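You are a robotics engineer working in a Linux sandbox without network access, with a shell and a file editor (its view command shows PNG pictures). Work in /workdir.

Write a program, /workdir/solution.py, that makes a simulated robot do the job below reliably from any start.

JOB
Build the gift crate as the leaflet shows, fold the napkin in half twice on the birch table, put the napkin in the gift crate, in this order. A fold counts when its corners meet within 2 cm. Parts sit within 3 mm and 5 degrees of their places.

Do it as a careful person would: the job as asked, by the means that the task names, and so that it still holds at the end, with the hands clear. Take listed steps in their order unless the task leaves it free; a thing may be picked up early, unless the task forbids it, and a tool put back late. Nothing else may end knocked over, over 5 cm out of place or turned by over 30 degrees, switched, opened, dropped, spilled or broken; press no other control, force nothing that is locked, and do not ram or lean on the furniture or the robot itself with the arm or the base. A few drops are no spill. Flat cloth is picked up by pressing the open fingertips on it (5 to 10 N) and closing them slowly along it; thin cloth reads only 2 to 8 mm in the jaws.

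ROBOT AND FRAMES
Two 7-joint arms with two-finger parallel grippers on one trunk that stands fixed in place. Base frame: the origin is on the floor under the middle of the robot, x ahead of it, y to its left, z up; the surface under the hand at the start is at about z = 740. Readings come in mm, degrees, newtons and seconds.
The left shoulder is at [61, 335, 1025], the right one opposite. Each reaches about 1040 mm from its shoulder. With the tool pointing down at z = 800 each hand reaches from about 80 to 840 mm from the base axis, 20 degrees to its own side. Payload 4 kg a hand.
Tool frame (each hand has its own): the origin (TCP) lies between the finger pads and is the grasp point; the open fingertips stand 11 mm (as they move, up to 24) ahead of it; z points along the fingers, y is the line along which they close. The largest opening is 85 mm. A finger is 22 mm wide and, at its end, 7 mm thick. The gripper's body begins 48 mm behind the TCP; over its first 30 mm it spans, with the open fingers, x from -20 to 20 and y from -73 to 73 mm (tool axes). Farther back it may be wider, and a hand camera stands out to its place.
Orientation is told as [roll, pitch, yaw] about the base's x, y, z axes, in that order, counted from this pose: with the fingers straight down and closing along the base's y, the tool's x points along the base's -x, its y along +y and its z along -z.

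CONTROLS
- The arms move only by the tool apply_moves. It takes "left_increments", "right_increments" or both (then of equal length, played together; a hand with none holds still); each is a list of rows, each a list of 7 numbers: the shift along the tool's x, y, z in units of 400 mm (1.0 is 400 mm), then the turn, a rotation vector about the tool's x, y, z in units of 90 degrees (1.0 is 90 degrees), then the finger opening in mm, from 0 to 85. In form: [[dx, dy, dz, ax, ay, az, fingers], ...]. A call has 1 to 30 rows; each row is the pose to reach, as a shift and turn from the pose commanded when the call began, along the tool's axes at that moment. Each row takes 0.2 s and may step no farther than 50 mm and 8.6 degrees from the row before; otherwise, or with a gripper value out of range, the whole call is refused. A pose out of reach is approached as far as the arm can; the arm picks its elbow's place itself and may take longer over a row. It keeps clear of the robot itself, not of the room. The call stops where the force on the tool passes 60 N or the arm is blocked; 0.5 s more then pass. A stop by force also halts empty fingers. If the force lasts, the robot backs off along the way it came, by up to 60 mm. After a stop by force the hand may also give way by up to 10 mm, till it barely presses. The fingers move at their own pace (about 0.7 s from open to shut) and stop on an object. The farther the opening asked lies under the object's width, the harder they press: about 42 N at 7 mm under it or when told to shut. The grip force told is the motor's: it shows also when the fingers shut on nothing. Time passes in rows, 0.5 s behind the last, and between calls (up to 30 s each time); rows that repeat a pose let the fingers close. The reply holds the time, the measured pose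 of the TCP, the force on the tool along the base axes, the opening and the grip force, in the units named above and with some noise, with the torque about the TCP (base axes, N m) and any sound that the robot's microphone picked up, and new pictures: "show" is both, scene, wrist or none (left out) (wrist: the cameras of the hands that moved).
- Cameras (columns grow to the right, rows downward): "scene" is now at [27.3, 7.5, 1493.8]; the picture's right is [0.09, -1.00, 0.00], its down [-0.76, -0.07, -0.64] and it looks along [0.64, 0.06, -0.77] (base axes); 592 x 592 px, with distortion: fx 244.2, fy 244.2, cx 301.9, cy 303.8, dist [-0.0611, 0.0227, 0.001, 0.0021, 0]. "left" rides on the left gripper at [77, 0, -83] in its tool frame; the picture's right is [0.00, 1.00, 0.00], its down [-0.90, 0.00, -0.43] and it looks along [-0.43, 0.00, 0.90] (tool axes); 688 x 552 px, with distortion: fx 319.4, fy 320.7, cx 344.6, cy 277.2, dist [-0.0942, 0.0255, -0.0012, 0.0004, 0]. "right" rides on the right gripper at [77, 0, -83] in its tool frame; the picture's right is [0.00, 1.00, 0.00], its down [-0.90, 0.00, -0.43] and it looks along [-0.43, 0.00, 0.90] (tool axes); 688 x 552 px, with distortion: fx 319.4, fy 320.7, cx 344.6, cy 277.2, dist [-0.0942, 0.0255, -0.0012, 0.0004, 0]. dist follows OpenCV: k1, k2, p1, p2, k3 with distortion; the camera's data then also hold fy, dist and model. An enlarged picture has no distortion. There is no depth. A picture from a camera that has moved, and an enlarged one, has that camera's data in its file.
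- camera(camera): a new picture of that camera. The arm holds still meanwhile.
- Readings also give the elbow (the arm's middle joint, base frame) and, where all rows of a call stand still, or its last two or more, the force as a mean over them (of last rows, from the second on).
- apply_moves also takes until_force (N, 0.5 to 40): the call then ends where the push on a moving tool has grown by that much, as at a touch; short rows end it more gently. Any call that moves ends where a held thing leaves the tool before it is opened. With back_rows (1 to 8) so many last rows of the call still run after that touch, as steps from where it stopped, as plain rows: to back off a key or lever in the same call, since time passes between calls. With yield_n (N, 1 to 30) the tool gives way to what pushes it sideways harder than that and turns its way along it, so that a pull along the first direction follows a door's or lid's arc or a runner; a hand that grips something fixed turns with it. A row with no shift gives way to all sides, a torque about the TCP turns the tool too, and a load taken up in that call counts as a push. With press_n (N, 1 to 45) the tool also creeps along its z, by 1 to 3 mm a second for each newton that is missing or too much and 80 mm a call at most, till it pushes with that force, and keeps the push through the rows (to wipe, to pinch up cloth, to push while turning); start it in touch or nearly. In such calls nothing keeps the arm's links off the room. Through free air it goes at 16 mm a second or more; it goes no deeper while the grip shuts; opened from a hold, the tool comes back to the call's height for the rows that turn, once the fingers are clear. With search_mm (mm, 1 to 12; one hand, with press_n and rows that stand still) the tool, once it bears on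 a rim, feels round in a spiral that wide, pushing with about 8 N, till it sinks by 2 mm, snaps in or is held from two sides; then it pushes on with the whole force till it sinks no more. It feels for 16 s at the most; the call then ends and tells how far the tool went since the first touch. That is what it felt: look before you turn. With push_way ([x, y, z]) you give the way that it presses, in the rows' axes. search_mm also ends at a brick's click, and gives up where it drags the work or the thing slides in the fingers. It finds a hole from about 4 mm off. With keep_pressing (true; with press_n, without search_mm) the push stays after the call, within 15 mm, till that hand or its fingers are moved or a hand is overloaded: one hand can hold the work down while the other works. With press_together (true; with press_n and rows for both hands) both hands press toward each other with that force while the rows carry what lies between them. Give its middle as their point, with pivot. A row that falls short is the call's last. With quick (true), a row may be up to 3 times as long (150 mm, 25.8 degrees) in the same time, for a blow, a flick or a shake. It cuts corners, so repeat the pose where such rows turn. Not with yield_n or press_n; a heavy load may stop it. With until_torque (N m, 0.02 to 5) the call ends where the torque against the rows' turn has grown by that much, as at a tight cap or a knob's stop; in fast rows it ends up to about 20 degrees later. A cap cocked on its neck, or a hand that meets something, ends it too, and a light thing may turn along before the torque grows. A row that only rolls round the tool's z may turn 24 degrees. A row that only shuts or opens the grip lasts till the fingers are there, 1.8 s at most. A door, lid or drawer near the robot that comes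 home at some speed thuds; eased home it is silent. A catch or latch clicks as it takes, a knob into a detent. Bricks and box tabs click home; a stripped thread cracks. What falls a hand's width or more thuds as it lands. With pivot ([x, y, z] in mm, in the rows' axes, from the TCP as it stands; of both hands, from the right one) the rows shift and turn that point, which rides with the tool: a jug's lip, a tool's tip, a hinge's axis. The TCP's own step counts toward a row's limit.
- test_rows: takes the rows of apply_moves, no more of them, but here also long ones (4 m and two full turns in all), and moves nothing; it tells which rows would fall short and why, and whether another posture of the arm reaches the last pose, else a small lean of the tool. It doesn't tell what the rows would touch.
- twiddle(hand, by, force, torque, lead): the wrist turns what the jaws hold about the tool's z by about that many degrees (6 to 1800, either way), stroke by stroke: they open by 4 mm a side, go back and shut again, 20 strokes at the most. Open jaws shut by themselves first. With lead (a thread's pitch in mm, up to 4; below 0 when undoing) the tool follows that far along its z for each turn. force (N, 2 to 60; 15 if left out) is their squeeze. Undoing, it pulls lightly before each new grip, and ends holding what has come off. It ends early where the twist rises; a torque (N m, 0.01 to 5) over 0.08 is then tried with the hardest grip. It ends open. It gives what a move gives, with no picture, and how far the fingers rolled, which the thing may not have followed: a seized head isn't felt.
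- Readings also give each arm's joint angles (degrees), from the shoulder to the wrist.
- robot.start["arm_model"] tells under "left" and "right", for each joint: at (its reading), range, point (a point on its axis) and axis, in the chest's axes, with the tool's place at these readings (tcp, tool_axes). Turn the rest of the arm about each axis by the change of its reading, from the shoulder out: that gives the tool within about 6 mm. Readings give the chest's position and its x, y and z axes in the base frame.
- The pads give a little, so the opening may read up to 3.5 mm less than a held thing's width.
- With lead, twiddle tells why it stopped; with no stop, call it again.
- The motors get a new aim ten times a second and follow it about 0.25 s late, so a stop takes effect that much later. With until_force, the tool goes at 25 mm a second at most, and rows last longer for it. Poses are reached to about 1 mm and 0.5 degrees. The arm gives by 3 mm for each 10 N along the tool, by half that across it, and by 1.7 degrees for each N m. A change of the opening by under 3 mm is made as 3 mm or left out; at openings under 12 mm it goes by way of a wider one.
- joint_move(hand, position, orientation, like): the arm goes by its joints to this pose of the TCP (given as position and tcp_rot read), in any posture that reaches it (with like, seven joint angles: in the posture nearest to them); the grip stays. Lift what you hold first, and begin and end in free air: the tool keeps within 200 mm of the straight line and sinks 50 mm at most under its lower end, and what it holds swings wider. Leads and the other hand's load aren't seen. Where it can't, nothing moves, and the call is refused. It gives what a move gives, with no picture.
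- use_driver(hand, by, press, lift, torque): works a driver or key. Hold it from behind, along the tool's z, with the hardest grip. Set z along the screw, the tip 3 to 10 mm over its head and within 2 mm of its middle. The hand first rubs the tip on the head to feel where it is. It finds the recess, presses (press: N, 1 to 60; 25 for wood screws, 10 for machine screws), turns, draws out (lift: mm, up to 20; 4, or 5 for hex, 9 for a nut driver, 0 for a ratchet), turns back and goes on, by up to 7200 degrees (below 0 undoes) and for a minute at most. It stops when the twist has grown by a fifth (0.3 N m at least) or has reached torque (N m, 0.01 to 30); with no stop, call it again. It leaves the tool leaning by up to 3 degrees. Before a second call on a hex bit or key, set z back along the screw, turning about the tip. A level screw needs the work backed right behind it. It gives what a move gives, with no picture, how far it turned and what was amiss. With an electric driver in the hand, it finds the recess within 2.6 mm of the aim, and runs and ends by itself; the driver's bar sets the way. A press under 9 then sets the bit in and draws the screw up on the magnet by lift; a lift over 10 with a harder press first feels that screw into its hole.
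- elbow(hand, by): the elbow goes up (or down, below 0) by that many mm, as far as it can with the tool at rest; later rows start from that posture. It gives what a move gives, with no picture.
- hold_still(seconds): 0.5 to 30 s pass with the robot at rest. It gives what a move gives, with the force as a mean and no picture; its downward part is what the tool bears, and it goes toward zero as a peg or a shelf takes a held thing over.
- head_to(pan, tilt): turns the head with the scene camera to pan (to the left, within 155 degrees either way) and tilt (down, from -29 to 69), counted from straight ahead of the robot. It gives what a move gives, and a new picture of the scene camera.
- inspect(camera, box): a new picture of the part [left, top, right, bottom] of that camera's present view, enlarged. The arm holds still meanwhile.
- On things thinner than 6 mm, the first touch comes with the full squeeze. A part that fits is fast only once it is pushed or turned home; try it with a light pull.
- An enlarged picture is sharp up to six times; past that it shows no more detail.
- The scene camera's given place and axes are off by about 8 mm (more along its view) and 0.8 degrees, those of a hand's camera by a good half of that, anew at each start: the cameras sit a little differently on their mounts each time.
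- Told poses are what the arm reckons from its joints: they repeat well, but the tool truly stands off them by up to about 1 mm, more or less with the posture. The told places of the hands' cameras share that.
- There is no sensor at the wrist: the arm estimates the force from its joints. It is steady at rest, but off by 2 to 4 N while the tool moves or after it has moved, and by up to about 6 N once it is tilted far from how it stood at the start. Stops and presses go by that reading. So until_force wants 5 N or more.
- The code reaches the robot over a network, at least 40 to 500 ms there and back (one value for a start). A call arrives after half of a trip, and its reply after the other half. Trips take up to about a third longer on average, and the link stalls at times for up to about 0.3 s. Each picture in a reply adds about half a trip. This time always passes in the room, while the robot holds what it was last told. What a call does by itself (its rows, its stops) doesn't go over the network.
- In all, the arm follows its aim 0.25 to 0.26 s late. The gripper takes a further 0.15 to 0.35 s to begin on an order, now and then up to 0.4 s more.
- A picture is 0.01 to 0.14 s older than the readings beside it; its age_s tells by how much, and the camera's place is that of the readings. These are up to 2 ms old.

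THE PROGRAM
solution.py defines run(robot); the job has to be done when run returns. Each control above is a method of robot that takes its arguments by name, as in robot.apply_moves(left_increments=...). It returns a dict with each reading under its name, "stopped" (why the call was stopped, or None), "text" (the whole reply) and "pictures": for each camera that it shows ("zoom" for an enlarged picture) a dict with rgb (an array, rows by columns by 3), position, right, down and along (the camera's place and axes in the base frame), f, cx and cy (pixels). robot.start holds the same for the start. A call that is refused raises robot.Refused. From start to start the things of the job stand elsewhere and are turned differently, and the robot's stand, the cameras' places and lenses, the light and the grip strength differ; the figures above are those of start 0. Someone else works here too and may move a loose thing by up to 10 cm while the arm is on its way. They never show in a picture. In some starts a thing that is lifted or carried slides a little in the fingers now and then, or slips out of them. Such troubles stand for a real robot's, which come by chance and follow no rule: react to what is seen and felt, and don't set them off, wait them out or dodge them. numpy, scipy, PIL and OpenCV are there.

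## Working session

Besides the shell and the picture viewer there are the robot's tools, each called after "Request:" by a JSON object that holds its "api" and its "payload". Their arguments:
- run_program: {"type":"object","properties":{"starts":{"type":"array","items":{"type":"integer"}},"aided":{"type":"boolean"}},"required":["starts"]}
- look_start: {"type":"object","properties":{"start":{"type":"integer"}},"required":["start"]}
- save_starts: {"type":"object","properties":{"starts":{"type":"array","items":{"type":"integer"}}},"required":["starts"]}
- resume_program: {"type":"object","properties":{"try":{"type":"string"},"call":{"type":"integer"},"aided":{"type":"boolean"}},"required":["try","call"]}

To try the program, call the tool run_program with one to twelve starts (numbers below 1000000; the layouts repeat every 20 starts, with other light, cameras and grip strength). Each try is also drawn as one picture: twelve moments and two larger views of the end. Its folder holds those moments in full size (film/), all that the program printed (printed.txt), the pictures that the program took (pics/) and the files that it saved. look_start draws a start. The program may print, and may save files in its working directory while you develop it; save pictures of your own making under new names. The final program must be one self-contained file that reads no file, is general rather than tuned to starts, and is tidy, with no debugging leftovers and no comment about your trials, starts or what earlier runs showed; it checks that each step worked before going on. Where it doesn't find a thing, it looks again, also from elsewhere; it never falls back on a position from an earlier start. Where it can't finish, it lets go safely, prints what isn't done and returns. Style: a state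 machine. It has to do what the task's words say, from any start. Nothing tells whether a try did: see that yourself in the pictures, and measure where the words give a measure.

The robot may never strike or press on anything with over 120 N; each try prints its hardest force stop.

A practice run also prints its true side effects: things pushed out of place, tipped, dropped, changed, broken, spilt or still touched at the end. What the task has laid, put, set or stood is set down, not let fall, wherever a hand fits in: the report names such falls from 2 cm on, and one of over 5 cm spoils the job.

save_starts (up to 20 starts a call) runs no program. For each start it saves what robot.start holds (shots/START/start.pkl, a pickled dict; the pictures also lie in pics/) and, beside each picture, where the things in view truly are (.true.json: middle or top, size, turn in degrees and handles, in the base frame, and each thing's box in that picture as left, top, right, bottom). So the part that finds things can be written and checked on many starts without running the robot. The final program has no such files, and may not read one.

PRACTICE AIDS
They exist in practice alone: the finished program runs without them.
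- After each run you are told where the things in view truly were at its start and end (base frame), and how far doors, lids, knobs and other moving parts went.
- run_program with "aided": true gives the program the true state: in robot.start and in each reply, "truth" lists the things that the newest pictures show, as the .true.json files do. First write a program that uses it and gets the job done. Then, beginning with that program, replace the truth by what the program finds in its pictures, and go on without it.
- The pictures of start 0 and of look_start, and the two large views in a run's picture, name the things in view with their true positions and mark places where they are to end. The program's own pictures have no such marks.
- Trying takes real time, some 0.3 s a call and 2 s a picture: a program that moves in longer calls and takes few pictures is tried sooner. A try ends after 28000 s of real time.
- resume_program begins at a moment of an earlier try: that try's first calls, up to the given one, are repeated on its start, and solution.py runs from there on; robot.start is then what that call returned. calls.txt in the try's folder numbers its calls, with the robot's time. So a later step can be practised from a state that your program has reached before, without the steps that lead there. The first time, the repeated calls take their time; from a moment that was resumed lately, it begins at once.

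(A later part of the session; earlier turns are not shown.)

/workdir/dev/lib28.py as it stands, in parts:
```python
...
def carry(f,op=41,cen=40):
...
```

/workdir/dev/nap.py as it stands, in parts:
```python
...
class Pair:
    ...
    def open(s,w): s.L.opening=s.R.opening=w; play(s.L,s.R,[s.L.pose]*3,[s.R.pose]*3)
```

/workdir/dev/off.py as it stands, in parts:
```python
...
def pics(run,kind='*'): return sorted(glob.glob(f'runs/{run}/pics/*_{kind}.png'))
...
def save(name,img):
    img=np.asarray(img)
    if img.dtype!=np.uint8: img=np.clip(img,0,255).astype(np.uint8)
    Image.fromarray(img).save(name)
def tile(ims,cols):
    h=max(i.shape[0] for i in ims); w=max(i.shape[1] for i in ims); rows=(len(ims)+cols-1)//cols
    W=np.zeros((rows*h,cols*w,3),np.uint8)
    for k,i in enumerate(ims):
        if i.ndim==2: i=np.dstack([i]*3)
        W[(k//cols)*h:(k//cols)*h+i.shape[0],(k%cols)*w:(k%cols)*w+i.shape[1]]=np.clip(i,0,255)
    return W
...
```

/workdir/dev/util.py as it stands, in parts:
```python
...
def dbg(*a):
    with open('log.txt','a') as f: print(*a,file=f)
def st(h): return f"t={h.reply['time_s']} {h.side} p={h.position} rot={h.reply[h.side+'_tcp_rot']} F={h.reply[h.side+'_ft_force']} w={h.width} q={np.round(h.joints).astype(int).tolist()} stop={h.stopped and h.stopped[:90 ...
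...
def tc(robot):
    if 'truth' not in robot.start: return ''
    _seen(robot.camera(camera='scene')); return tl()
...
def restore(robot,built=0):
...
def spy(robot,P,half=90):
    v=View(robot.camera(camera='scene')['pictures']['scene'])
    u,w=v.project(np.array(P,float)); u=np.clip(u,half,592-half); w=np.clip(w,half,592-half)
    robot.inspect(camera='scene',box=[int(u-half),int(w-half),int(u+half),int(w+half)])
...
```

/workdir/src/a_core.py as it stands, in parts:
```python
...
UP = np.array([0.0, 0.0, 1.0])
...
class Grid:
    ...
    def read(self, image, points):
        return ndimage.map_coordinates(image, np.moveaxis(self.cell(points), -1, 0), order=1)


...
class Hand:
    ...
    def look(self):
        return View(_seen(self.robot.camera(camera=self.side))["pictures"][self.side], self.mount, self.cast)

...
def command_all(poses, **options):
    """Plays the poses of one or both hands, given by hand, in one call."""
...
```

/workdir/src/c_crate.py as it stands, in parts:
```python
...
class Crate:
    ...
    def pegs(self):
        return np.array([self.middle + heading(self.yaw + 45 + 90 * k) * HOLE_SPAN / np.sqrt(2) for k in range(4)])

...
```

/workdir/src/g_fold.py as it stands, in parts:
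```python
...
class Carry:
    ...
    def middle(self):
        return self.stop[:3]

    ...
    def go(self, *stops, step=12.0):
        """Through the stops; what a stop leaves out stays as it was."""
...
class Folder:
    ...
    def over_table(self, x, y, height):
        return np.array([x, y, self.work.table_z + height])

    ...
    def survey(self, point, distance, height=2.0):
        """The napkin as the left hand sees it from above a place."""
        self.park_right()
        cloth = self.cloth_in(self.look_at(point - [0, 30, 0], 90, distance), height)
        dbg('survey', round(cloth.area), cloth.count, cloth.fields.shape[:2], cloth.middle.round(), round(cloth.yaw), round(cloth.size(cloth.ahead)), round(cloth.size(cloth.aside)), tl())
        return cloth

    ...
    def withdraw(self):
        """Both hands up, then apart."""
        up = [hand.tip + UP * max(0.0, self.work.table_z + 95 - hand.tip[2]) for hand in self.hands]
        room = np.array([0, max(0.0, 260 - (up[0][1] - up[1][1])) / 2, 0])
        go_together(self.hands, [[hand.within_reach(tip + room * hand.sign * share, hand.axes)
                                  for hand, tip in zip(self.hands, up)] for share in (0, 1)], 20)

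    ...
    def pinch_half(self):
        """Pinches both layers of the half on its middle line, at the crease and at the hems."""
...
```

```bash
cd /workdir && cat dev/util.py dev/mk dev/var dev/e41.py dev/lib38.py dev/sh dev/mark; cat keep/calib_pegs.py
```

```text
def thing(r,name):
    for t in r.get('truth',[]):
        if t['name']==name and 'centre' in t: return t
def nap(r):
    t=thing(r,'napkin')
    return None if t is None else (np.array(t['own_corners']).astype(int).tolist(),t['top_z'],t['lies_open'])
def dbg(*a):
    with open('log.txt','a') as f: print(*a,file=f)
def st(h): return f"t={h.reply['time_s']} {h.side} p={h.position} rot={h.reply[h.side+'_tcp_rot']} F={h.reply[h.side+'_ft_force']} w={h.width} q={np.round(h.joints).astype(int).tolist()} stop={h.stopped and h.stopped[:90]}"
np.set_printoptions(precision=2,suppress=True,linewidth=200)
def tc(robot):
    if 'truth' not in robot.start: return ''
    _seen(robot.camera(camera='scene')); return tl()
LAST={}
def _seen(r):
    LAST['r']=r; return r
def tl():
    t=thing(LAST['r'],'napkin')
    if t is None: return 'unseen'
    C=np.array(t['own_corners']); return f"T{C.astype(int).tolist()} d03={dist(C[0],C[3]):.0f} d12={dist(C[1],C[2]):.0f} all={max(dist(a,b) for a in C for b in C):.0f}"
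def drive(work,state):
    try:
        while state:
            work.visits[state.__name__] += 1
            if work.visits[state.__name__] > 8: raise Trouble(f"{state.__name__} keeps failing")
            try:
                dbg('-', state.__name__); state = state()
            except Interrupted as why:
                dbg('INTERRUPTED', why); state = state.__self__.recover
    except Trouble as trouble:
        dbg('TROUBLE',trouble)
def restore(robot,built=0):
    w=Work(robot); w.built=built
    c=thing(robot.camera(camera='scene'),'gift crate')
    S=min(SAVED,key=lambda s:dist(s['crate'][0][:2],c['centre'][:2])) if c else SAVED[0]
    w.crate=Crate(*S['crate']); w.stand=Stand(*S['stand']); f=Folder(w)
    if S['mount']:
        w.left.mount=np.array(S['mount']); w.left.cast=np.array(S['cast']); f.near_edge,f.left_edge,f.lane=S['edges']; f.tray=Tray(*S['tray'])
        w.right.mount=np.array(S['mountR']); w.right.cast=np.array(S['castR']); dbg('mount',w.right.mount,w.right.cast)
        dbg('mount L',w.left.mount); dbg('cast',w.left.cast); dbg('edges',*S['edges']); dbg('tray',f.tray.middle,f.tray.yaw)
    return w,f
def spy(robot,P,half=90):
    v=View(robot.camera(camera='scene')['pictures']['scene'])
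    u,w=v.project(np.array(P,float)); u=np.clip(u,half,592-half); w=np.clip(w,half,592-half)
    robot.inspect(camera='scene',box=[int(u-half),int(w-half),int(u+half),int(w+half)])
def shake(carry,v,n=2,hold=2):
    rows=[]
    for k in range(n):
        for sg in (1,-1): rows+=[carry.poses(carry.stop+np.r_[np.array(v)*sg,0,0,0])]*hold
    rows+=[carry.poses(carry.stop)]*4
    s=command_all(dict(zip(carry.hands,zip(*rows))),quick=True); dbg('shake',v,hold,s,[h.width for h in carry.hands],tc(carry.hands[0].robot))
def corners(robot): return np.array(thing(robot.camera(camera='scene'),'napkin')['own_corners'],float)
def unpinch(f,hands,opening,press=5):
    rows=[[0.0]*6+[float(x)] for x in (0,0,*np.arange(12,opening+1,3),opening,opening)]
    r=f.work.robot.apply_moves(**{h.side+'_increments':rows for h in hands},**({'press_n':press} if press else {}))
    for h in hands: h.note(r); h.opening=opening
def mark(robot,name): dbg('MARK',name,robot.hold_still(seconds=0.5)['time_s'])
# usage: mk eN [run to restore from]
cd /workdir; cat src/*.py dev/util.py dev/$1.py > solution.py
if [ -n "$2" ]; then python3 - $2 >> solution.py <<'F'
import sys
exec(open('dev/off.py').read())
out={}
for r in sys.argv[1].split(','):
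    s=run_start(r); c=tcrate(s); k=tstand(s); L=open(f'runs/{r}/log.txt').read()
    e=re.search(r'edges (.*)',L); t=re.search(r'tray \[(.*?)\] (\S+)',L)
    out[r]=dict(mountR=run_mount(r).tolist(),castR=[float(x) for x in re.findall(r'\[([^\]]*)\]',[l for l in L.split('\n') if l.startswith('mount [')][0])[-1].split()] if '\nmount [' in '\n'+L else [0.05,-0.1],crate=(c.middle.tolist(),c.yaw),stand=(k.corner.tolist(),yaw_of(k.axes[:,0])),mount=logvec(r,'mount L').tolist() if 'mount L' in L else None,cast=logvec(r,'cast').tolist() if e else None,
      edges=[float(x) for x in e.group(1).split()] if e else None,tray=([float(x) for x in t.group(1).split()],float(t.group(2))) if t else None)
print('SAVED=',list(out.values()))
F
fi
python3 -c "import solution"
# usage: var eN "python assignments" ; builds solution from libs + dev/eN.py
cd /workdir; (cat dev/layouts.py dev/lib38.py $(ls dev/lib5*.py 2>/dev/null) dev/$1.py; echo "$2") > dev/evar.py; bash dev/mk evar
@scratch
def run(w,f,robot):
    drive(w,f.get_to_know)
def layout(robot):
    c=thing(robot.start,'gift crate') or thing(robot.camera(camera='scene'),'gift crate')
    return min(LAYOUTS,key=lambda s:dist(LAYOUTS[s]['crate'][0][:2],c['centre'][:2]))
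def quick(robot,fresh=True):
    w=Work(robot); w.built=0; L,R=w.left,w.right
    if fresh:
        L.rise(1060); L.go((np.array([400, 420, 1080.0]), tool_axes(40)))
        R.rise(1060); R.take_posture(np.array([450, -380, 1060.0]), -90)
    w.layout=layout(robot) if fresh else int(LAY); S=LAYOUTS[w.layout]; w.crate=Crate(*S['crate']); w.stand=Stand(*S['stand']); f=Folder(w)
    f.near_edge,f.left_edge=S['edges']; f.tray=Tray(*S['tray']); crate_end=w.crate.pegs()[:,1].max()+20; f.lane=max(crate_end+215,min(f.left_edge-285,335))
    if fresh: L.take_posture(f.over_table(430,300,320),90)
    return w,f
def scratch(body,fresh=True):
    def run(robot):
        w,f=quick(robot,fresh)
        try: body(w,f,robot)
        except (Interrupted,Trouble) as e:
            dbg('int',e); [dbg('int',st(h),h.reply[h.side+'_elbow']) for h in f.hands]
            for h in f.hands: dbg('int',[l for l in h.reply['text'].split('\n') if 'row' in l])
            for h in f.hands: h.look()
    return run
def snatch2(f,at,turned,opening,height,to):
    left=f.left; robot=f.work.robot
    ahead, aside = heading(f.tray.yaw), heading(f.tray.yaw + 90)
    crest = f.tray.middle + ahead * at[0] + aside * at[1]
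    axes = tool_axes(f.tray.yaw + turned)
    pose = left.within_reach(at_height(crest, f.work.table_z + height),axes)
    f.travel(left, raised(pose, 70), opening); left.go(pose, step=12); left.opening = 0.0
    left.note(robot.apply_moves(left_increments=[[0.0] * 6 + [float(w)] for w in (*range(opening-8,15,-8), 0, 0, 0)]))
    dbg('snatch',at,left.width,left.tip.round(),tc(robot))
    x=f.near_edge+to[0]; y=f.lane+to[1]
    f.pull(f.over_table(*crest[:2],45),f.over_table(*(crest-ahead*70)[:2],35),f.over_table(x,y,25),f.over_table(x,y,5))
    f.let_go(left,opening=40); dbg('pulled',x,y,tc(robot))
# usage: sh run# [regex of lines]; compact log
cd /workdir; for d in runs/$(printf %03d $1)_*; do echo "## $d"; grep -E "^(${2:-.})" $d/log.txt | sed 's/array//g; s/  */ /g; s/\.0\b//g; s/, /,/g; s/\. *\([], ]\)/\1/g; s/[()]//g; s/,74[0-4]\]/]/g; s/\],\[/|/g; s/\[\[/[/g; s/\]\]/]/g' | cut -c1-${3:-170}; tail -2 $d/printed.txt; done
cd /workdir; for d in runs/$(printf %03d $1)_*; do echo -n "$d: "; grep MARK $d/log.txt | while read a n t; do echo -n "$n=$(awk -v t=$t '$2+0<=t+0.051 {c=$1} END {print c}' $d/calls.txt) "; done; echo; done
def calibrate_on_pegs(views, crate, built=0):
    """A camera's mount error, from pictures of a crate whose pose is about known, and the pegs' fit in the poorest."""
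    values = np.zeros(10)
    for reach in (14, 4, 2):
        seen = [fit_crate([view], crate, built, reach, range(4)) for view in views]
        pixels = [view.project(found.pegs() + UP * PEG_HEIGHT) for view, (found, _) in zip(views, seen)]

        def errors(values):
            tips = Crate(crate.middle + values[6:9], crate.yaw + values[9]).pegs() + UP * PEG_HEIGHT
            for view in views:
                view.set_mount(values[:6])
            missed = [view.project(tips) - found for view, found in zip(views, pixels)]
            return np.concatenate([np.ravel(missed), values / [10, 10, 10, 1, 1, 1, 4, 4, 3, 1]])

        values = optimize.least_squares(errors, values, loss="cauchy", f_scale=reach / 2).x
        dbg('pegs', values, np.std(errors(values)[:-10]))
    return values[:6], min(fits.mean() for _, fits in seen)
```

```bash
cd /workdir && cat dev/ov.py; cat dev/o2.py | head -30; ls runs | tail -14; bash dev/mark 84; ls runs/084_start117/pics | grep left | tr '\n' ' '
```

```text
# usage: ov.py run# "indices" [starts]  -> ortho views of left pics
exec(open('dev/off.py').read())
R=runs_of(*map(int,sys.argv[1].split(','))); idx=[int(x) for x in sys.argv[2].split()]
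if len(sys.argv)>3 and sys.argv[3]: R=[r for r in R if r.split('start')[1] in sys.argv[3].split()]
step=float(sys.argv[4]) if len(sys.argv)>4 else 1.0
ims=[]
for r in R:
    e=[float(x) for x in re.search(r'edges (.*)',open(f'runs/{r}/log.txt').read()).group(1).split()]
    V=lviews(r)
    for k in idx:
        if k>=len(V): ims.append(np.zeros((5,5,3))); continue
        g=Grid((e[0]-20,e[2]-260),(e[0]+380,e[2]+200),742,step)
        im=V[k].colours(g.points)*V[k].shows(g.points)[...,None]; im=im*min(2.0,200/np.percentile(im,97))
        im=up(np.clip(im,0,255)).astype(np.uint8).copy()
        cv2.putText(im,r[4:]+' '+V[k].name[-12:-9],(4,14),0,0.5,(255,255,255)); ims.append(im)
save('v/a.png',tile(ims,int(sys.argv[5]) if len(sys.argv)>5 else max(len(idx),min(len(ims),4))))
# usage: o2.py step cols  run:picindex:x0:x1:y0:y1 ...   ortho crops of left pictures with a 50 mm grid
exec(open('dev/off.py').read())
step=float(sys.argv[1]); ims=[]
for a in sys.argv[3:]:
    r,k,*b=a.split(':'); r=[x for x in runs_of(int(r[:3])) if x.endswith(r[3:])][0]; v=lviews(r)[int(k)]; b=[float(x) for x in b]
    g=Grid((b[0],b[2]),(b[1],b[3]),742,step); im=v.colours(g.points)*v.shows(g.points)[...,None]; im=np.clip(im*min(2.0,220/np.percentile(im,97)),0,255)
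    for x in range(0,900,50):
        for y in range(-400,800,50):
            c=g.cell([x,y]).round().astype(int)
            if (c>0).all() and (c<g.shape).all(): im[c[0]-1:c[0]+1,c[1]-1:c[1]+1]=(0,0,255)
    im=up(im).astype(np.uint8).copy(); cv2.putText(im,a,(4,14),0,0.45,(255,255,255)); ims.append(im)
save('v/a.png',tile(ims,int(sys.argv[2])))
083_start135
083_start138
084_start102
084_start104
084_start105
084_start107
084_start109
084_start111
084_start114
084_start117
084_start121
084_start123
084_start132
084_start138
runs/084_start102: built=309 
runs/084_start104: built=306 flat=375 half=401 quarter=428 
runs/084_start105: built=322 flat=377 
runs/084_start107: built=301 flat=361 
runs/084_start109: built=284 
runs/084_start111: built=290 flat=357 half=383 quarter=410 
runs/084_start114: built=290 
runs/084_start117: built=290 flat=359 half=386 quarter=410 
runs/084_start121: built=327 flat=389 half=414 quarter=433 
runs/084_start123: 
runs/084_start132: built=325 flat=387 half=416 quarter=443 
runs/084_start138: built=288 flat=345 half=372 quarter=399 
000_left.json 000_left.png 335_left.json 335_left.png 337_left.json 337_left.png 339_left.json 339_left.png 341_left.json 341_left.png 343_left.json 343_left.png 346_left.json 346_left.png 348_left.json 348_left.png 362_left.json 362_left.png 382_left.json 382_left.png 403_left.json 403_left.png 409_left.json 409_left.png 432_left.json 432_left.png 437_left.json 437_left.png 457_left.json 457_left.png 462_left.json 462_left.png 485_left.json 485_left.png 
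```

```bash
cd /workdir && for s in 111 117 138; do echo "## $s"; sed -n '/MARK flat/,$p' runs/084_start$s/log.txt | sed 's/array//g; s/  */ /g; s/\.0\b//g; s/, /,/g; s/\. *\([], ]\)/\1/g' | grep -E "^(pinch|carried|survey|IN|END|half)" | cut -c1-190; done
```

```text
## 111
pinch at [[406.8,389.8],[407,114.6]]
pinch [2.3,2] T[[265,415,741],[266,94,741],[552,98,742],[547,419,741]] d03=282 d12=286 all=430
carried [407 253 926 90 289] [2.3,2] T[[418,414,787],[401,100,777],[412,101,780],[419,409,779]] d03=9 d12=11 all=315
carried [239 230 926 90 289] [2.3,2] T[[254,392,789],[242,78,779],[252,80,782],[255,387,781]] d03=9 d12=11 all=314
carried [516 230 747 90 289] [2.3,2] 
survey 45207 32 (4,8) [455 230 744] -1 156 304 T[[379,395,742],[371,78,741],[377,77,741],[377,391,741]] d03=5 d12=6 all=318
half crease [528.99 233.48 743.92] upper [381.49 235.44 743.92] lower [371.8 235.65 743.92]
pinch at [[518,233.7],[381.5,235.4]]
pinch [2.3,8.2] T[[386,374,742],[378,103,741],[383,103,741],[385,371,741]] d03=3 d12=5 all=271
carried [452 235 912 -2 138] [2.3,4.3] T[[381,238,777],[377,223,777],[390,232,773],[378,236,777]] d03=4 d12=16 all=16
carried [452 295 747 -2 138] [2.3,4.3] 
survey 22839 16 (4,4) [451 242 746] -1 145 152 T[[358,195,741],[369,166,741],[376,173,741],[361,192,741]] d03=4 d12=10 all=31
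pinch at [[508.8,297.7],[411.1,318.8]]
pinch [3.3,6.9] T[[357,202,741],[376,170,741],[377,177,741],[360,199,741]] d03=4 d12=7 all=37
carried [442 208 916 -14 97] [3.3,3.6] T[[369,227,776],[408,188,778],[414,188,779],[381,229,787]] d03=16 d12=6 all=60
carried [ 316 -178 957 86 97] [2.6,3.6] T[[306,-265,827],[340,-218,823],[340,-211,823],[300,-244,836]] d03=24 d12=7 all=64
carried [ 501 -192 760 86 97] [2.6,3.6] 
IN T[[355,-263,753],[388,-205,752],[390,-201,752],[380,-265,752]] d03=25 d12=4 all=71 [ 451.01 -188.38 751.92]
INTERRUPTED the arm fell short t=775.5 right p=[ 400.5 -247.6 1020.5] rot=[-0.3,-0.3,-90.1] F=[-0.5,-0.2,0.3] w=60.4 q=[47,8,38,104,-5,70,83] stop=None
## 117
pinch at [[351.2,432.7],[354.8,159.7]]
pinch [1.9,2.4] T[[262,454,741],[212,140,741],[500,146,741],[491,465,741]] d03=229 d12=288 all=428
carried [353 297 926 91 287] [1.9,2.4] T[[352,464,782],[355,146,775],[362,147,779],[357,457,780]] d03=9 d12=8 all=318
carried [190 230 925 90 287] [1.9,2.4] T[[197,398,783],[197,81,778],[204,81,782],[202,391,781]] d03=9 d12=8 all=317
carried [467 230 746 90 287] [1.9,2.4] 
survey 44894 32 (4,8) [405 227 743] -2 156 301 T[[328,397,747],[319,79,741],[326,78,741],[326,390,741]] d03=9 d12=7 all=319
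half crease [478.74 230.23 742.77] upper [329.49 234.44 742.77] lower [321.7 234.69 742.77]
pinch at [[467.7,230.6],[329.5,234.4]]
pinch [2.4,3.2] T[[328,372,746],[319,108,741],[325,106,741],[329,367,741]] d03=7 d12=6 all=266
carried [400 234 912 -3 139] [2.4,3.2] T[[330,234,769],[330,227,775],[338,229,772],[333,233,766]] d03=4 d12=9 all=11
carried [400 295 746 -3 139] [2.9,4] 
survey 21650 16 (4,4) [410 238 745] -1 144 149 T[[319,175,741],[323,165,743],[331,167,742],[327,165,741]] d03=13 d12=8 all=14
pinch at [[464.7,295.4],[364.9,300]]
pinch [5.6,4] T[[317,179,741],[324,169,743],[329,171,742],[326,169,741]] d03=13 d12=5 all=14
carried [410 195 914 -3 97] [2.9,3.5] T[[321,185,767],[325,155,808],[325,160,812],[324,183,769]] d03=4 d12=6 all=52
carried [271 -94 956 86 97] [2.9,3.5] T[[275,-189,814],[281,-177,849],[278,-162,830],[281,-181,814]] d03=10 d12=24 all=37
carried [ 456 -105 759 86 97] [3.2,3.5] 
IN T[[305,-194,759],[359,-191,752],[321,-151,752],[310,-191,752]] d03=9 d12=55 all=55 [ 405.73 -102.38 750.77]
INTERRUPTED the arm fell short t=798.9 right p=[ 399.9 -162.5 1019.8] rot=[0.3,-0.1,-90.1] F=[-0.2,-0.4,-0.2] w=60.5 q=[21,12,-6,98,2,70,62] stop=None
## 138
pinch at [[482.4,392.8],[482.7,115.5]]
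pinch [2,2.3] T[[388,399,741],[340,99,741],[628,96,742],[624,417,741]] d03=237 d12=288 all=426
carried [483 255 926 90 290] [2,2.3] T[[488,417,785],[473,104,774],[485,98,778],[489,412,780]] d03=7 d12=14 all=319
carried [290 230 925 90 290] [2,2.3] T[[299,393,786],[286,80,778],[298,74,782],[301,386,780]] d03=9 d12=14 all=319
carried [567 230 746 90 290] [2,2.3] 
survey 45839 32 (4,8) [506 227 743] -2 157 306 T[[429,394,741],[422,77,741],[427,72,741],[428,390,741]] d03=4 d12=7 all=322
half crease [579.92 231.05 743.18] upper [431.44 234.35 743.18] lower [421.76 234.62 743.18]
pinch at [[568.9,231.3],[431.4,234.4]]
pinch [8.6,3.5] T[[431,370,742],[420,108,741],[425,102,741],[431,366,741]] d03=4 d12=8 all=268
carried [502 234 912 -3 138] [2.7,3.1] T[[433,231,772],[431,230,773],[444,235,760],[448,236,761]] d03=19 d12=19 all=22
carried [502 295 746 -3 138] [2.7,3.5] 
survey 22731 16 (4,4) [508 238 745] -1 147 159 T[[423,180,741],[421,170,741],[432,160,741],[446,162,741]] d03=29 d12=15 all=29
pinch at [[565.2,298],[463.6,301.7]]
pinch [8.2,3.1] T[[427,172,741],[426,166,741],[438,153,741],[451,156,741]] d03=29 d12=18 all=29
carried [512 198 914 -3 99] [7.4,3.1] T[[430,189,784],[435,189,790],[452,194,775],[450,195,776]] d03=22 d12=23 all=24
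carried [ 374 -186 956 86 99] [3.1,3.1] T[[376,-271,833],[379,-258,837],[373,-241,823],[372,-248,823]] d03=25 d12=23 all=32
carried [ 559 -199 759 86 99] [3.1,3.1] 
IN T[[443,-283,752],[455,-264,752],[441,-244,756],[439,-261,756]] d03=23 d12=25 all=39 [ 508.94 -195.18 751.18]
END T[[443,-283,752],[455,-264,752],[441,-244,756],[439,-261,756]] d03=23 d12=25 all=39
```

```bash
cd /workdir && rm -f v/a.png && python3 dev/o2.py 0.4 3 084_start111:14:340:560:140:360 084_start117:14:300:520:140:360 084_start138:14:400:620:130:350 && python3 -c "
from PIL import Image
a=Image.open('v/a.png'); b=Image.open('runs/084_start117/pics/457_left.png'); c=Image.open('runs/084_start117/pics/462_left.png')
W=Image.new('RGB',(a.width,a.height+552)); W.paste(a,(0,0)); W.paste(b,(0,a.height)); W.paste(c,(690,a.height)); W.save('v/a.png'); print(W.size)"
```

```text
(1650, 1102)
```

View /workdir/v/a.png

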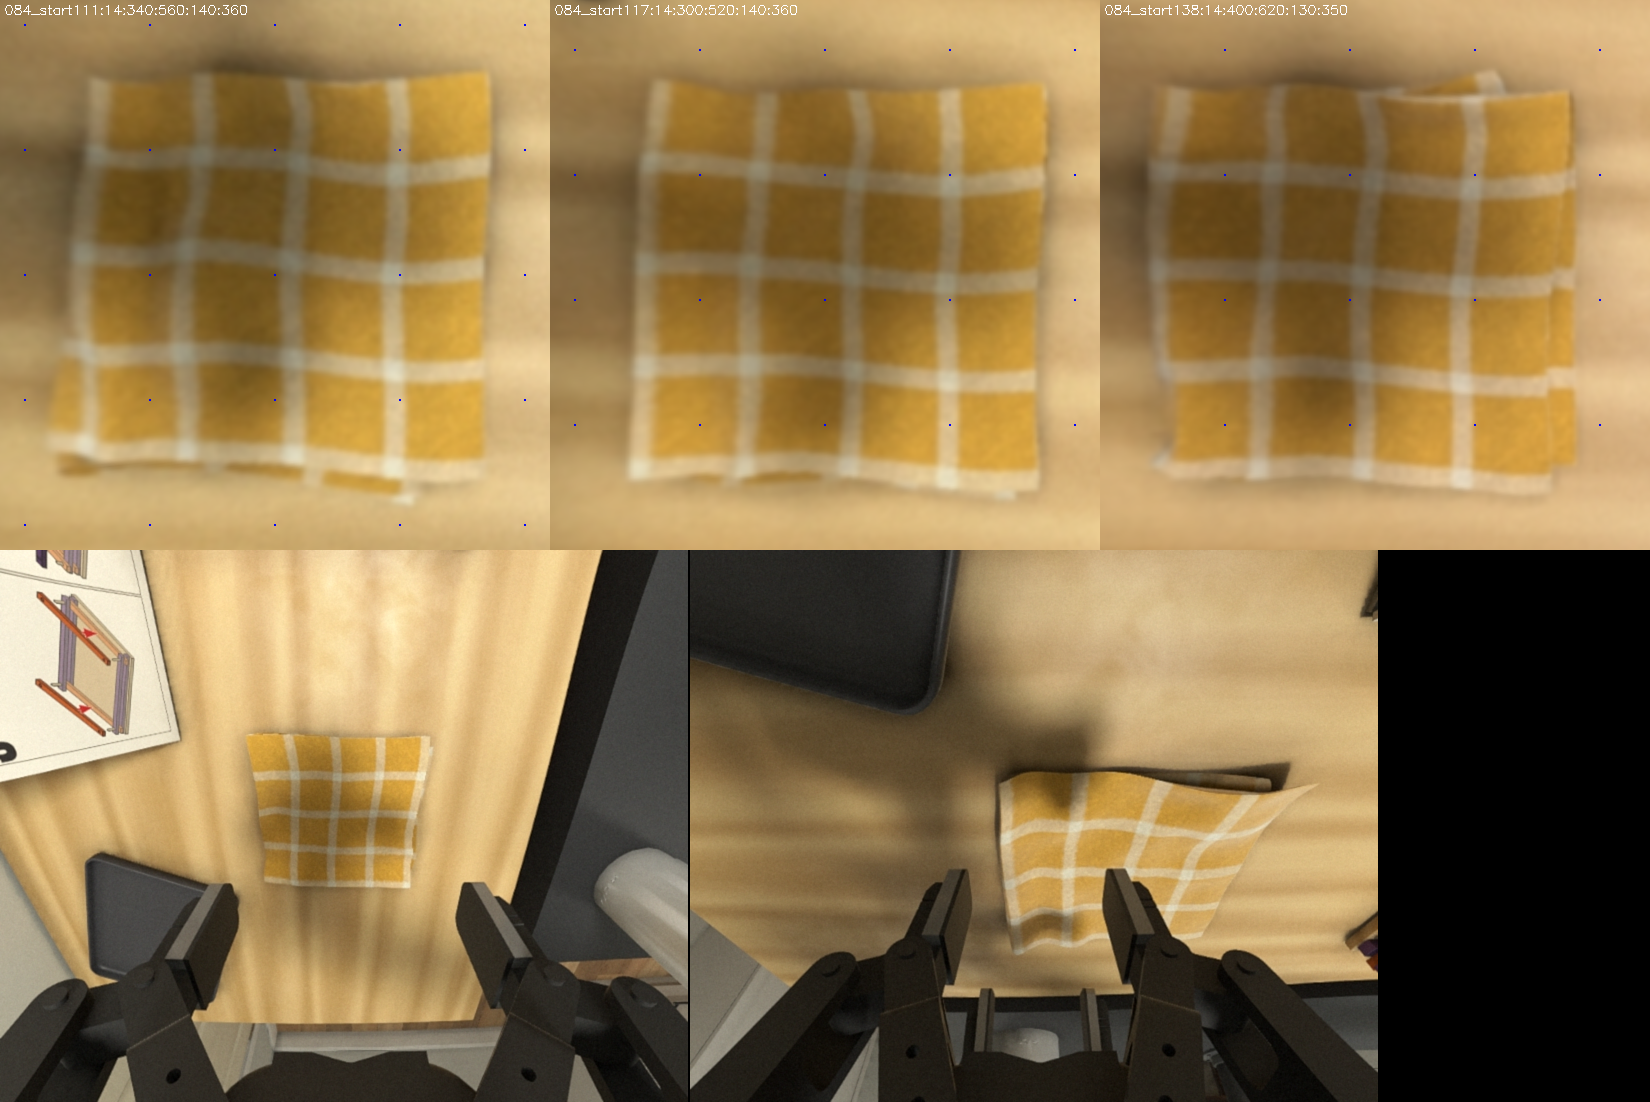

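```bash
cd /workdir && ls -la --time-style=full-iso keep dev/e2[0-9].py dev/e3*.py | awk '{print $7,$9}' | cut -c1-8,19- | tr '\n' ';' ; echo; sed -n '1,400p' keep/g_fold_corner.py | grep -n -A22 "def pinch(\|def fold_over\|def first_fold\|def fold(" | cut -c1-170 | head -120; grep -n "    def " keep/g_fold_corner.py | awk '{print $3}' | tr '\n' ' '
```

```text
08:00:48 dev/e20.py;08:05:19 dev/e21.py;08:34:43 dev/e22.py;08:47:52 dev/e23.py;08:52:22 dev/e24.py;09:00:08 dev/e25.py;09:17:45 dev/e26.py;10:28:09 dev/e27.py;10:34:16 dev/e28.py;10:50:02 dev/e29.py;05:10:15 dev/e3.py;11:24:05 dev/e30.py;12:22:13 dev/e31.py;11:49:49 dev/e32.py;12:26:41 dev/e33.py;12:34:09 dev/e34.py;12:34:09 dev/e34a.py;12:43:52 dev/e35a.py;12:48:17 dev/e36a.py;12:54:35 dev/e37a.py;13:13:40 dev/e38a.py; ; ; ;14:18:56 .;06:11:25 ..;14:18:56 calib_pegs.py;13:35:45 d_cloth_old.py;13:35:45 g_fold_corner.py;06:11:25 src_crate1;08:34:43 src_hang;10:50:02 src_pre_u;
154:    def pinch(self, poses, height=14.0, still=np.zeros(3)):
155-        """Presses the open fingertips on the cloth and shuts them along it. Tells whether all hands hold it.
156-
157-        The fingers on the side that still points to stay where they are.
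158-        """
159-        go_together(list(poses), [[raised(pose, height) for pose in poses.values()]], 20)
160-        rows = {}
161-        for hand, pose in poses.items():
162-            hand.settle(*raised(pose, height))
163-            hand.feel(*raised(pose, -8), 5)
164-            opening, rows[hand.side + "_increments"] = hand.opening, []
165-            for hand.opening in (opening, *np.arange(opening, 11, -3), 0.0, 0.0, 0.0):
166-                rows[hand.side + "_increments"].append(
167-                    hand.row((hand.position + still * (opening - hand.opening) / 2, hand.axes)))
168-        dbg('touch', [h.tip.round() for h in poses])
169-        reply = self.work.robot.apply_moves(**rows, press_n=7)
170-        for hand in poses:
171-            hand.note(reply)
172-        dbg('pinch', [h.width for h in poses], tc(self.work.robot))
173-        return all(hand.width >= LEAST_PINCH for hand in poses)
174-
175-    def let_go(self, *hands, opening=40.0):
176-        for hand in hands:
__init__(self, between(left, middle(self): yaw(self): span(self): poses(self, go(self, stretch(self): shake(self): __init__(self, over_table(self, in_lane(self, travel(self, park_right(self): look_at(self, cloth_in(self, survey(self, see_corners(self, inside(self, on_table(self, grasps(self, hover(self, pinch(self, let_go(self, smooth_out(self): stroke_corners_out(self, poses(ahead, pull(self, lift_and_stretch(self, along_lane(self, over_corners(self, get_to_know(self): free_corner(self): draw_out(self): spread(self): take_corners(self): lay_half(self): close_half(self): take_right_edge(self, take_end(self): lay_quarter(self): stop(to_left, close_quarter(self): take_quarter(self): put_in_crate(self): stop(to_right, recover(self): 
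```

```bash
cd /workdir && bash dev/mark 83; cat dev/off.py | head -50; for s in 121 126 132 135 138; do echo "## $s"; sed -n '/MARK half/,/MARK quarter/p' runs/083_start$s/log.txt | sed 's/array//g; s/  */ /g; s/\.0\b//g; s/, /,/g; s/\. *\([], ]\)/\1/g' | grep -E "^(pinch \[|carried|survey)" | cut -c1-150 | head -4; done
```

```text
runs/083_start104: half=102 half=112 half=122 half=132 half=142 half=152 half=162 half=172 
runs/083_start105: 
runs/083_start121: half=102 half=112 half=122 half=132 half=142 half=152 half=162 half=172 
runs/083_start123: half=104 quarter=131 quarter=141 quarter=151 quarter=161 quarter=171 quarter=181 quarter=191 quarter=201 
runs/083_start126: half=102 half=112 half=122 half=132 half=142 half=152 half=162 half=172 
runs/083_start132: half=95 half=105 half=115 half=125 half=135 half=145 half=155 half=165 
runs/083_start135: half=104 half=114 quarter=140 quarter=152 quarter=164 quarter=176 quarter=188 quarter=200 quarter=212 quarter=224 
runs/083_start138: half=95 half=105 half=115 half=125 half=135 half=145 half=155 half=165 
import json,glob,os,pickle,sys,time
import numpy as np
from PIL import Image
def loadpic(png):
    d=json.load(open(png[:-4]+'.json')); d['rgb']=np.array(Image.open(png).convert('RGB')); return d
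def pics(run,kind='*'): return sorted(glob.glob(f'runs/{run}/pics/*_{kind}.png'))
def truth(s): return json.load(open(f'shots/{s%20}/pics/000_scene.true.json'))['things']
for f in sorted(glob.glob('src/*.py')): exec(compile(open(f).read(),f,'exec'))
np.set_printoptions(precision=2,suppress=True,linewidth=200)
def save(name,img):
    img=np.asarray(img)
    if img.dtype!=np.uint8: img=np.clip(img,0,255).astype(np.uint8)
    Image.fromarray(img).save(name)
def tile(ims,cols):
    h=max(i.shape[0] for i in ims); w=max(i.shape[1] for i in ims); rows=(len(ims)+cols-1)//cols
    W=np.zeros((rows*h,cols*w,3),np.uint8)
    for k,i in enumerate(ims):
        if i.ndim==2: i=np.dstack([i]*3)
        W[(k//cols)*h:(k//cols)*h+i.shape[0],(k%cols)*w:(k%cols)*w+i.shape[1]]=np.clip(i,0,255)
    return W
import re
def run_mount(run):
    for l in open(f'runs/{run}/log.txt'):
        if l.startswith('mount'): return np.array(re.findall(r'-?\d+\.?\d*',l[l.index('['):l.index(']')]),float)
def run_start(run): return int(run.split('start')[1])
def runs_of(*n): return [os.path.basename(d) for k in n for d in sorted(glob.glob(f'runs/{k:03d}_start*'))]
def tslat(t):
    c=np.array(t['centre'])+UP*4.8; return Slat(t['name'].split()[0],[c+heading(t['yaw'])*104*e for e in (-1,1)])
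def tcrate(s):
    c=[t for t in truth(s) if t['name']=='gift crate' and 'centre' in t][0]; return Crate(at_height(c['centre'],751),c['yaw']+90)
def tstand(s):
    l=[t for t in truth(s) if t['name']=='crate leaflet'][0]; a=l['yaw']+90
    return Stand(at_height(np.array(l['centre'])-heading(a)*93-heading(a+90)*210,740),a)
def tool_of(v):
    told=np.column_stack([v.picture[k] for k in ("right","down","along")])
    a=np.radians(25.5); C=np.array([[0,1,0],[-np.cos(a),0,-np.sin(a)],[-np.sin(a),0,np.cos(a)]]).T
    axes=told@C.T; return np.array(v.picture['position'])-axes@[77,0,-83],axes
def held_pics(run):
    m=run_mount(run); P=pics(run,'right'); cast=colour_cast(View(loadpic(P[2]),m),tstand(run_start(run))); out=[]
    for p in P:
        z=json.load(open(p[:-4]+'.json'))['position'][2]
        if 885<z<945:
            v=View(loadpic(p),m,cast); pos,ax=tool_of(v); v.name=p
            for c in ('purple','orange'):
                if paint(v,pos+np.array([[x,y,17] for x in (30,50,70) for y in (-5,5)])@ax.T,c).mean()>0.8: out.append((v,(pos,ax),c))
    return out
def logvec(run,key):
    for l in open(f'runs/{run}/log.txt'):
        if l.startswith(key): return np.array(re.findall(r'-?\d+\.?\d*',l[l.index('['):l.index(']')]),float)
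def lviews(run,kind='left'): 
## 121
survey 46672 32 [403 315 743] -1 157 307 T[[329,476,742],[318,163,741],[326,159,741],[323,475,741]] d03=6 d12=9 all=317
survey 46755 32 [402 315 743] -1 158 307 T[[329,476,742],[318,163,741],[326,159,741],[323,475,741]] d03=6 d12=9 all=317
survey 46865 32 [403 315 743] -1 157 307 T[[329,476,742],[318,163,741],[326,159,741],[323,475,741]] d03=6 d12=9 all=317
survey 46784 32 [403 315 743] -1 158 307 T[[329,476,742],[318,163,741],[326,159,741],[323,475,741]] d03=6 d12=9 all=317
## 126
survey 46931 32 [398 229 743] -2 157 308 T[[324,395,744],[317,80,741],[321,73,741],[322,389,741]] d03=7 d12=8 all=322
survey 46961 32 [398 230 743] -2 157 308 T[[324,395,744],[317,80,741],[321,73,741],[322,389,741]] d03=7 d12=8 all=322
survey 47084 32 [398 229 743] -2 157 309 T[[324,395,744],[317,80,741],[321,73,741],[322,389,741]] d03=7 d12=8 all=322
survey 46995 32 [398 229 743] -2 157 308 T[[324,395,744],[317,80,741],[321,73,741],[322,389,741]] d03=7 d12=8 all=322
## 132
survey 45578 32 [452 227 743] -2 156 306 T[[378,395,741],[367,80,741],[375,75,741],[374,388,741]] d03=8 d12=9 all=320
survey 45461 32 [452 227 743] -2 156 305 T[[378,395,741],[367,80,741],[375,75,741],[374,388,741]] d03=8 d12=9 all=320
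survey 45556 32 [452 227 743] -2 157 305 T[[378,395,741],[367,80,741],[375,75,741],[374,388,741]] d03=8 d12=9 all=320
survey 45566 32 [452 227 743] -2 157 305 T[[378,395,741],[367,80,741],[375,75,741],[374,388,741]] d03=8 d12=9 all=320
## 135
survey 43299 31 [453 289 743] -1 151 301 T[[391,460,742],[373,150,741],[379,139,741],[387,454,741]] d03=7 d12=13 all=321
pinch [4.8,2.8] T[[388,434,742],[371,183,742],[377,170,741],[386,430,741]] d03=5 d12=14 all=264
carried [452 298 912 -2 131] [2.4,2.8] T[[402,299,765],[384,291,776],[388,298,765],[400,297,761]] d03=5 d12=14 all=23
carried [452 357 746 -2 131] [2.4,2.8] T[[388,234,741],[376,237,743],[383,227,741],[396,228,741]] d03=10 d12=12 all=22
## 138
survey 47523 32 [504 226 743] -2 159 312 T[[424,393,744],[420,82,741],[426,67,741],[428,386,742]] d03=8 d12=16 all=326
survey 47326 32 [504 226 743] -2 159 311 T[[424,393,744],[420,82,741],[426,67,741],[428,386,742]] d03=8 d12=16 all=326
survey 47271 32 [504 226 743] -2 158 312 T[[424,393,744],[420,82,741],[426,67,741],[428,386,742]] d03=8 d12=16 all=326
survey 47391 32 [504 225 743] -2 158 311 T[[424,393,744],[420,82,741],[426,67,741],[428,386,742]] d03=8 d12=16 all=326
```

```bash
cd /workdir && cp keep/calib_pegs.py dev/lib50.py && cat > dev/lib51.py <<'F'
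def resumed(body):
    def run(robot):
        w,f=restore(robot); f.fold_lane=max(w.crate.pegs()[:,1].max()+205,230)
        try: body(w,f,robot)
        except (Interrupted,Trouble) as e:
            dbg('int',e); [dbg('int',st(h)) for h in f.hands]
            for h in f.hands: dbg('int',[l for l in h.reply['text'].split('\n') if 'row' in l])
    return run
F
cat > dev/rs <<'F'
# usage: rs eN runs "assignments"
cd /workdir; (cat dev/layouts.py dev/lib38.py $(ls dev/lib5*.py) dev/$1.py; echo "$3") > dev/evar.py; bash dev/mk evar $2
F
cat > dev/e42.py <<'F'
@resumed
def run(w,f,robot):
    f.pinch_half(); carry=f.carry
    carry.go((carry.middle + UP * 20, carry.yaw, carry.span + 2), (carry.middle + UP * 170,))
    spy(robot,carry.middle-UP*70,60)
    carry.go(*((f.over_table(carry.middle[0], f.fold_lane + aside, height),) for aside, height
                   in ((-120, 170), (-115, 150), (-95, 120), (-65, 90), (-10, 35), (40, 20), (65, 6))))
    dbg('swept',tc(robot)); spy(robot,carry.middle,50); f.left.look()
    for op in (12,20,36):
        for h in f.hands: h.opening=op
        command_all({h:[h.pose]*3 for h in f.hands}); dbg('open',op,tc(robot)); f.left.look()
    f.withdraw(); dbg('left',tc(robot))
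    f.survey(carry.middle-[0,75,0],200,5)
F
bash dev/rs e42 083_start132,083_start126,083_start138
```

```text
(no output)
```

Request:
{"api": "resume_program", "payload": {"try": "083_start132", "call": 95, "aided": true}}

```text
start 132: the program ran to its end; ended at 297 s after 42 calls; force stops 0; side effects: none; picture: runs/085_start132/film.png
truly, at the start (base frame, mm): gift crate middle [473.0, -202.0, 770.0], turned -87.0 degrees; purple slat middle [287.0, -407.0, 752.0], turned -96.0 degrees; purple slat middle [334.0, -470.0, 752.0], turned -90.0 degrees; orange slat middle [762.0, -470.0, 744.0], turned 105.0 degrees; orange slat middle [547.0, -470.0, 752.0], turned -90.0 degrees; purple slat middle [369.0, -472.0, 752.0], turned -90.0 degrees; purple slat middle [405.0, -468.0, 752.0], turned -90.0 degrees; orange slat middle [582.0, -472.0, 752.0], turned -90.0 degrees; orange slat middle [618.0, -468.0, 752.0], turned -90.0 degrees; purple slat middle [440.0, -470.0, 752.0], turned -90.0 degrees; purple slat middle [476.0, -472.0, 752.0], turned -90.0 degrees; napkin middle [662.0, 291.0, 759.0], its own corners [[573.0, 372.0, 745.0], [594.0, 192.0, 756.0], [748.0, 205.0, 745.0], [733.0, 386.0, 745.0]], 30% lying open; birch table top [548.0, -50.0, 740.0], turned -90.0 degrees; gift crate top [473.0, -202.0, 751.0], turned -87.0 degrees; slat board middle [458.0, -470.0, 744.0], turned -90.0 degrees; crate leaflet middle [723.0, -96.0, 873.0], turned -92.0 degrees
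truly, at the end (base frame, mm): gift crate middle [473.0, -202.0, 770.0], turned -87.0 degrees; purple slat middle [287.0, -407.0, 752.0], turned -96.0 degrees; purple slat middle [334.0, -470.0, 752.0], turned -90.0 degrees; orange slat middle [762.0, -470.0, 744.0], turned 105.0 degrees; orange slat middle [547.0, -470.0, 752.0], turned -90.0 degrees; purple slat middle [369.0, -472.0, 752.0], turned -90.0 degrees; purple slat middle [405.0, -468.0, 752.0], turned -90.0 degrees; orange slat middle [582.0, -472.0, 752.0], turned -90.0 degrees; orange slat middle [618.0, -468.0, 752.0], turned -90.0 degrees; purple slat middle [440.0, -470.0, 752.0], turned -90.0 degrees; purple slat middle [476.0, -472.0, 752.0], turned -90.0 degrees; napkin middle [453.0, 238.0, 744.0], its own corners [[365.0, 176.0, 741.0], [368.0, 167.0, 741.0], [391.0, 153.0, 741.0], [382.0, 158.0, 741.0]], 27% lying open; birch table top [548.0, -50.0, 740.0], turned -90.0 degrees; gift crate top [473.0, -202.0, 751.0], turned -87.0 degrees; napkin tray middle [663.0, 290.0, 748.0], turned -83.0 degrees; slat board middle [458.0, -470.0, 744.0], turned -90.0 degrees
```

Request:
{"api": "resume_program", "payload": {"try": "083_start126", "call": 102, "aided": true}}

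```text
start 126: the program ran to its end; ended at 336 s after 43 calls; force stops 0; side effects: none; picture: runs/086_start126/film.png
truly, at the start (base frame, mm): gift crate middle [388.0, -170.0, 770.0], turned -110.0 degrees; purple slat middle [224.0, -502.0, 744.0], turned 88.0 degrees; purple slat middle [284.0, -470.0, 752.0], turned -90.0 degrees; orange slat middle [461.0, -468.0, 752.0], turned -90.0 degrees; orange slat middle [497.0, -470.0, 752.0], turned -90.0 degrees; purple slat middle [319.0, -472.0, 752.0], turned -90.0 degrees; purple slat middle [355.0, -468.0, 752.0], turned -90.0 degrees; orange slat middle [532.0, -472.0, 752.0], turned -90.0 degrees; orange slat middle [700.0, -472.0, 744.0], turned 117.0 degrees; purple slat middle [390.0, -470.0, 752.0], turned -90.0 degrees; purple slat middle [426.0, -472.0, 752.0], turned -90.0 degrees; napkin middle [656.0, 244.0, 759.0], its own corners [[577.0, 334.0, 745.0], [578.0, 152.0, 756.0], [732.0, 149.0, 745.0], [737.0, 330.0, 745.0]], 30% lying open; birch table top [498.0, -50.0, 740.0], turned -90.0 degrees; gift crate top [388.0, -170.0, 751.0], turned -110.0 degrees; crate leaflet middle [677.0, -93.0, 873.0], turned -89.0 degrees; slat board middle [408.0, -470.0, 744.0], turned -90.0 degrees
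truly, at the end (base frame, mm): gift crate middle [388.0, -170.0, 770.0], turned -110.0 degrees; purple slat middle [224.0, -502.0, 744.0], turned 88.0 degrees; purple slat middle [284.0, -470.0, 752.0], turned -90.0 degrees; orange slat middle [461.0, -468.0, 752.0], turned -90.0 degrees; orange slat middle [497.0, -470.0, 752.0], turned -90.0 degrees; purple slat middle [319.0, -472.0, 752.0], turned -90.0 degrees; purple slat middle [355.0, -468.0, 752.0], turned -90.0 degrees; orange slat middle [532.0, -472.0, 752.0], turned -90.0 degrees; orange slat middle [700.0, -472.0, 744.0], turned 117.0 degrees; purple slat middle [390.0, -470.0, 752.0], turned -90.0 degrees; purple slat middle [426.0, -472.0, 752.0], turned -90.0 degrees; napkin middle [401.0, 246.0, 744.0], its own corners [[307.0, 193.0, 744.0], [322.0, 168.0, 741.0], [342.0, 157.0, 741.0], [327.0, 166.0, 741.0]], 27% lying open; birch table top [498.0, -50.0, 740.0], turned -90.0 degrees; gift crate top [388.0, -170.0, 751.0], turned -110.0 degrees; napkin tray middle [657.0, 242.0, 748.0], turned -89.0 degrees; crate leaflet middle [677.0, -93.0, 873.0], turned -89.0 degrees
```

```bash
cd /workdir; ls -d runs/08[5-9]*; bash dev/sh 85; bash dev/sh 86
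```

```text
runs/085_start132
runs/086_start126
## runs/085_start132
mount [-2.25 0 -3.72 0.19 0.68 0.42] [ 0.05 -0.1 ]
mount L [-2.25 0 -3.72 0.19 0.68 0.42]
cast [ 0.02 -0.06]
edges 253 537 252
tray [663.62 289.4 756] 7.5
survey 45537 32 4,8 [452 227 743] -2 157 306 T[378,395|367,80|375,75|374,388] d03=8 d12=9 all=320
hem [0.04 1 0] 0.10312604904174805 0.022736549377441406
half crease [526.71 230.18 743] upper [378.15 235.79 743] lower [368.73 236.16 743]
MARK half 230.1
pinch at [515.7,230.6|378.2,235.8]
hands gap 61.02279062984127
still 0 0
pinch [2.8,5.2] T[383,372|370,109|377,104|380,367] d03=6 d12=9 all=268
carried [449 234 911 -4 138] [2.8,4.8] T[380,232,773|380,230,773|405,241,757|393,242,760] d03=21 d12=32 all=32
carried [449 295 746 -4 138] [2.8,5.2] 
swept T[365,176|368,167|391,153|382,158] d03=25 d12=27 all=35
open 12 T[365,175|368,167|391,153|382,158] d03=24 d12=27 all=34
open 20 T[365,175|368,167|391,153|382,158] d03=24 d12=27 all=34
open 36 T[365,176|368,167|391,153|382,158] d03=25 d12=27 all=35
left T[365,176|368,167|391,153|382,158] d03=25 d12=27 all=35
survey 22764 12 4,3 [456 234 745] -2 146 160 T[365,176|368,167|391,153|382,158] d03=25 d12=27 all=35
## runs/086_start126
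mount [ 2.23 2.21 1.38 0.28 -0.28 0.1 ] [ 0.05 -0.1 ]
mount L [ 2.23 2.21 1.38 0.28 -0.28 0.1 ]
cast [ 0 -0.03]
edges 202 539 254
tray [655.96 240.89 756] 0
survey 46887 32 4,8 [398 229 743] -2 156 308 T[324,395|317,80|321,73|322,389] d03=7 d12=8 all=322
hem [0.04 1 0] 0.09568929672241208 0.010340213775634766
half crease [473.98 231.6 743] upper [329.63 236.99 743] lower [315.59 237.49 743]
MARK half 261.3
pinch at [463,232|329.6,237]
hands gap 56.807353993466336
still 0 0
pinch [2.4,3.5] T[325,371|322,108|327,101|324,366] d03=6 d12=9 all=270
carried [398 235 912 -3 135] [2.4,3.5] T[329,240,776|333,231,775|352,234,758|334,232,763] d03=16 d12=26 all=30
carried [398 295 746 -3 135] [2.4,3.5] 
swept T[307,193|322,168|342,157|327,166] d03=34 d12=23 all=50
open 12 T[307,193|322,167|342,156|327,166] d03=34 d12=23 all=51
open 20 T[307,193|322,167|342,156|327,166] d03=34 d12=23 all=51
open 36 T[307,193|322,167|342,156|327,166] d03=34 d12=23 all=51
left T[307,193|322,168|342,157|327,166] d03=34 d12=23 all=50
survey 22876 16 4,4 [405 239 745] -1 144 159 T[307,193|322,168|342,157|327,166] d03=34 d12=23 all=50
```

```bash
cd /workdir && rm -f v/a.png && python3 -c "
exec(open('dev/off.py').read())
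ims=[]
for r in ('085_start132','086_start126'):
    Z=pics(r,'zoom'); L=pics(r,'left'); print([p[-13:] for p in Z+L])
    for p in Z[-2:]+[L[-5]]:
        im=Image.open(p).convert('RGB'); ims.append(np.array(im.resize((520,int(520*im.height/im.width)))))
save('v/a.png',tile(ims,3))"
```

```text
['/143_zoom.png', '/148_zoom.png', '/123_left.png', '/129_left.png', '/149_left.png', '/152_left.png', '/155_left.png', '/158_left.png', '/163_left.png']
['/155_zoom.png', '/160_zoom.png', '/134_left.png', '/140_left.png', '/161_left.png', '/164_left.png', '/167_left.png', '/170_left.png', '/175_left.png']
```

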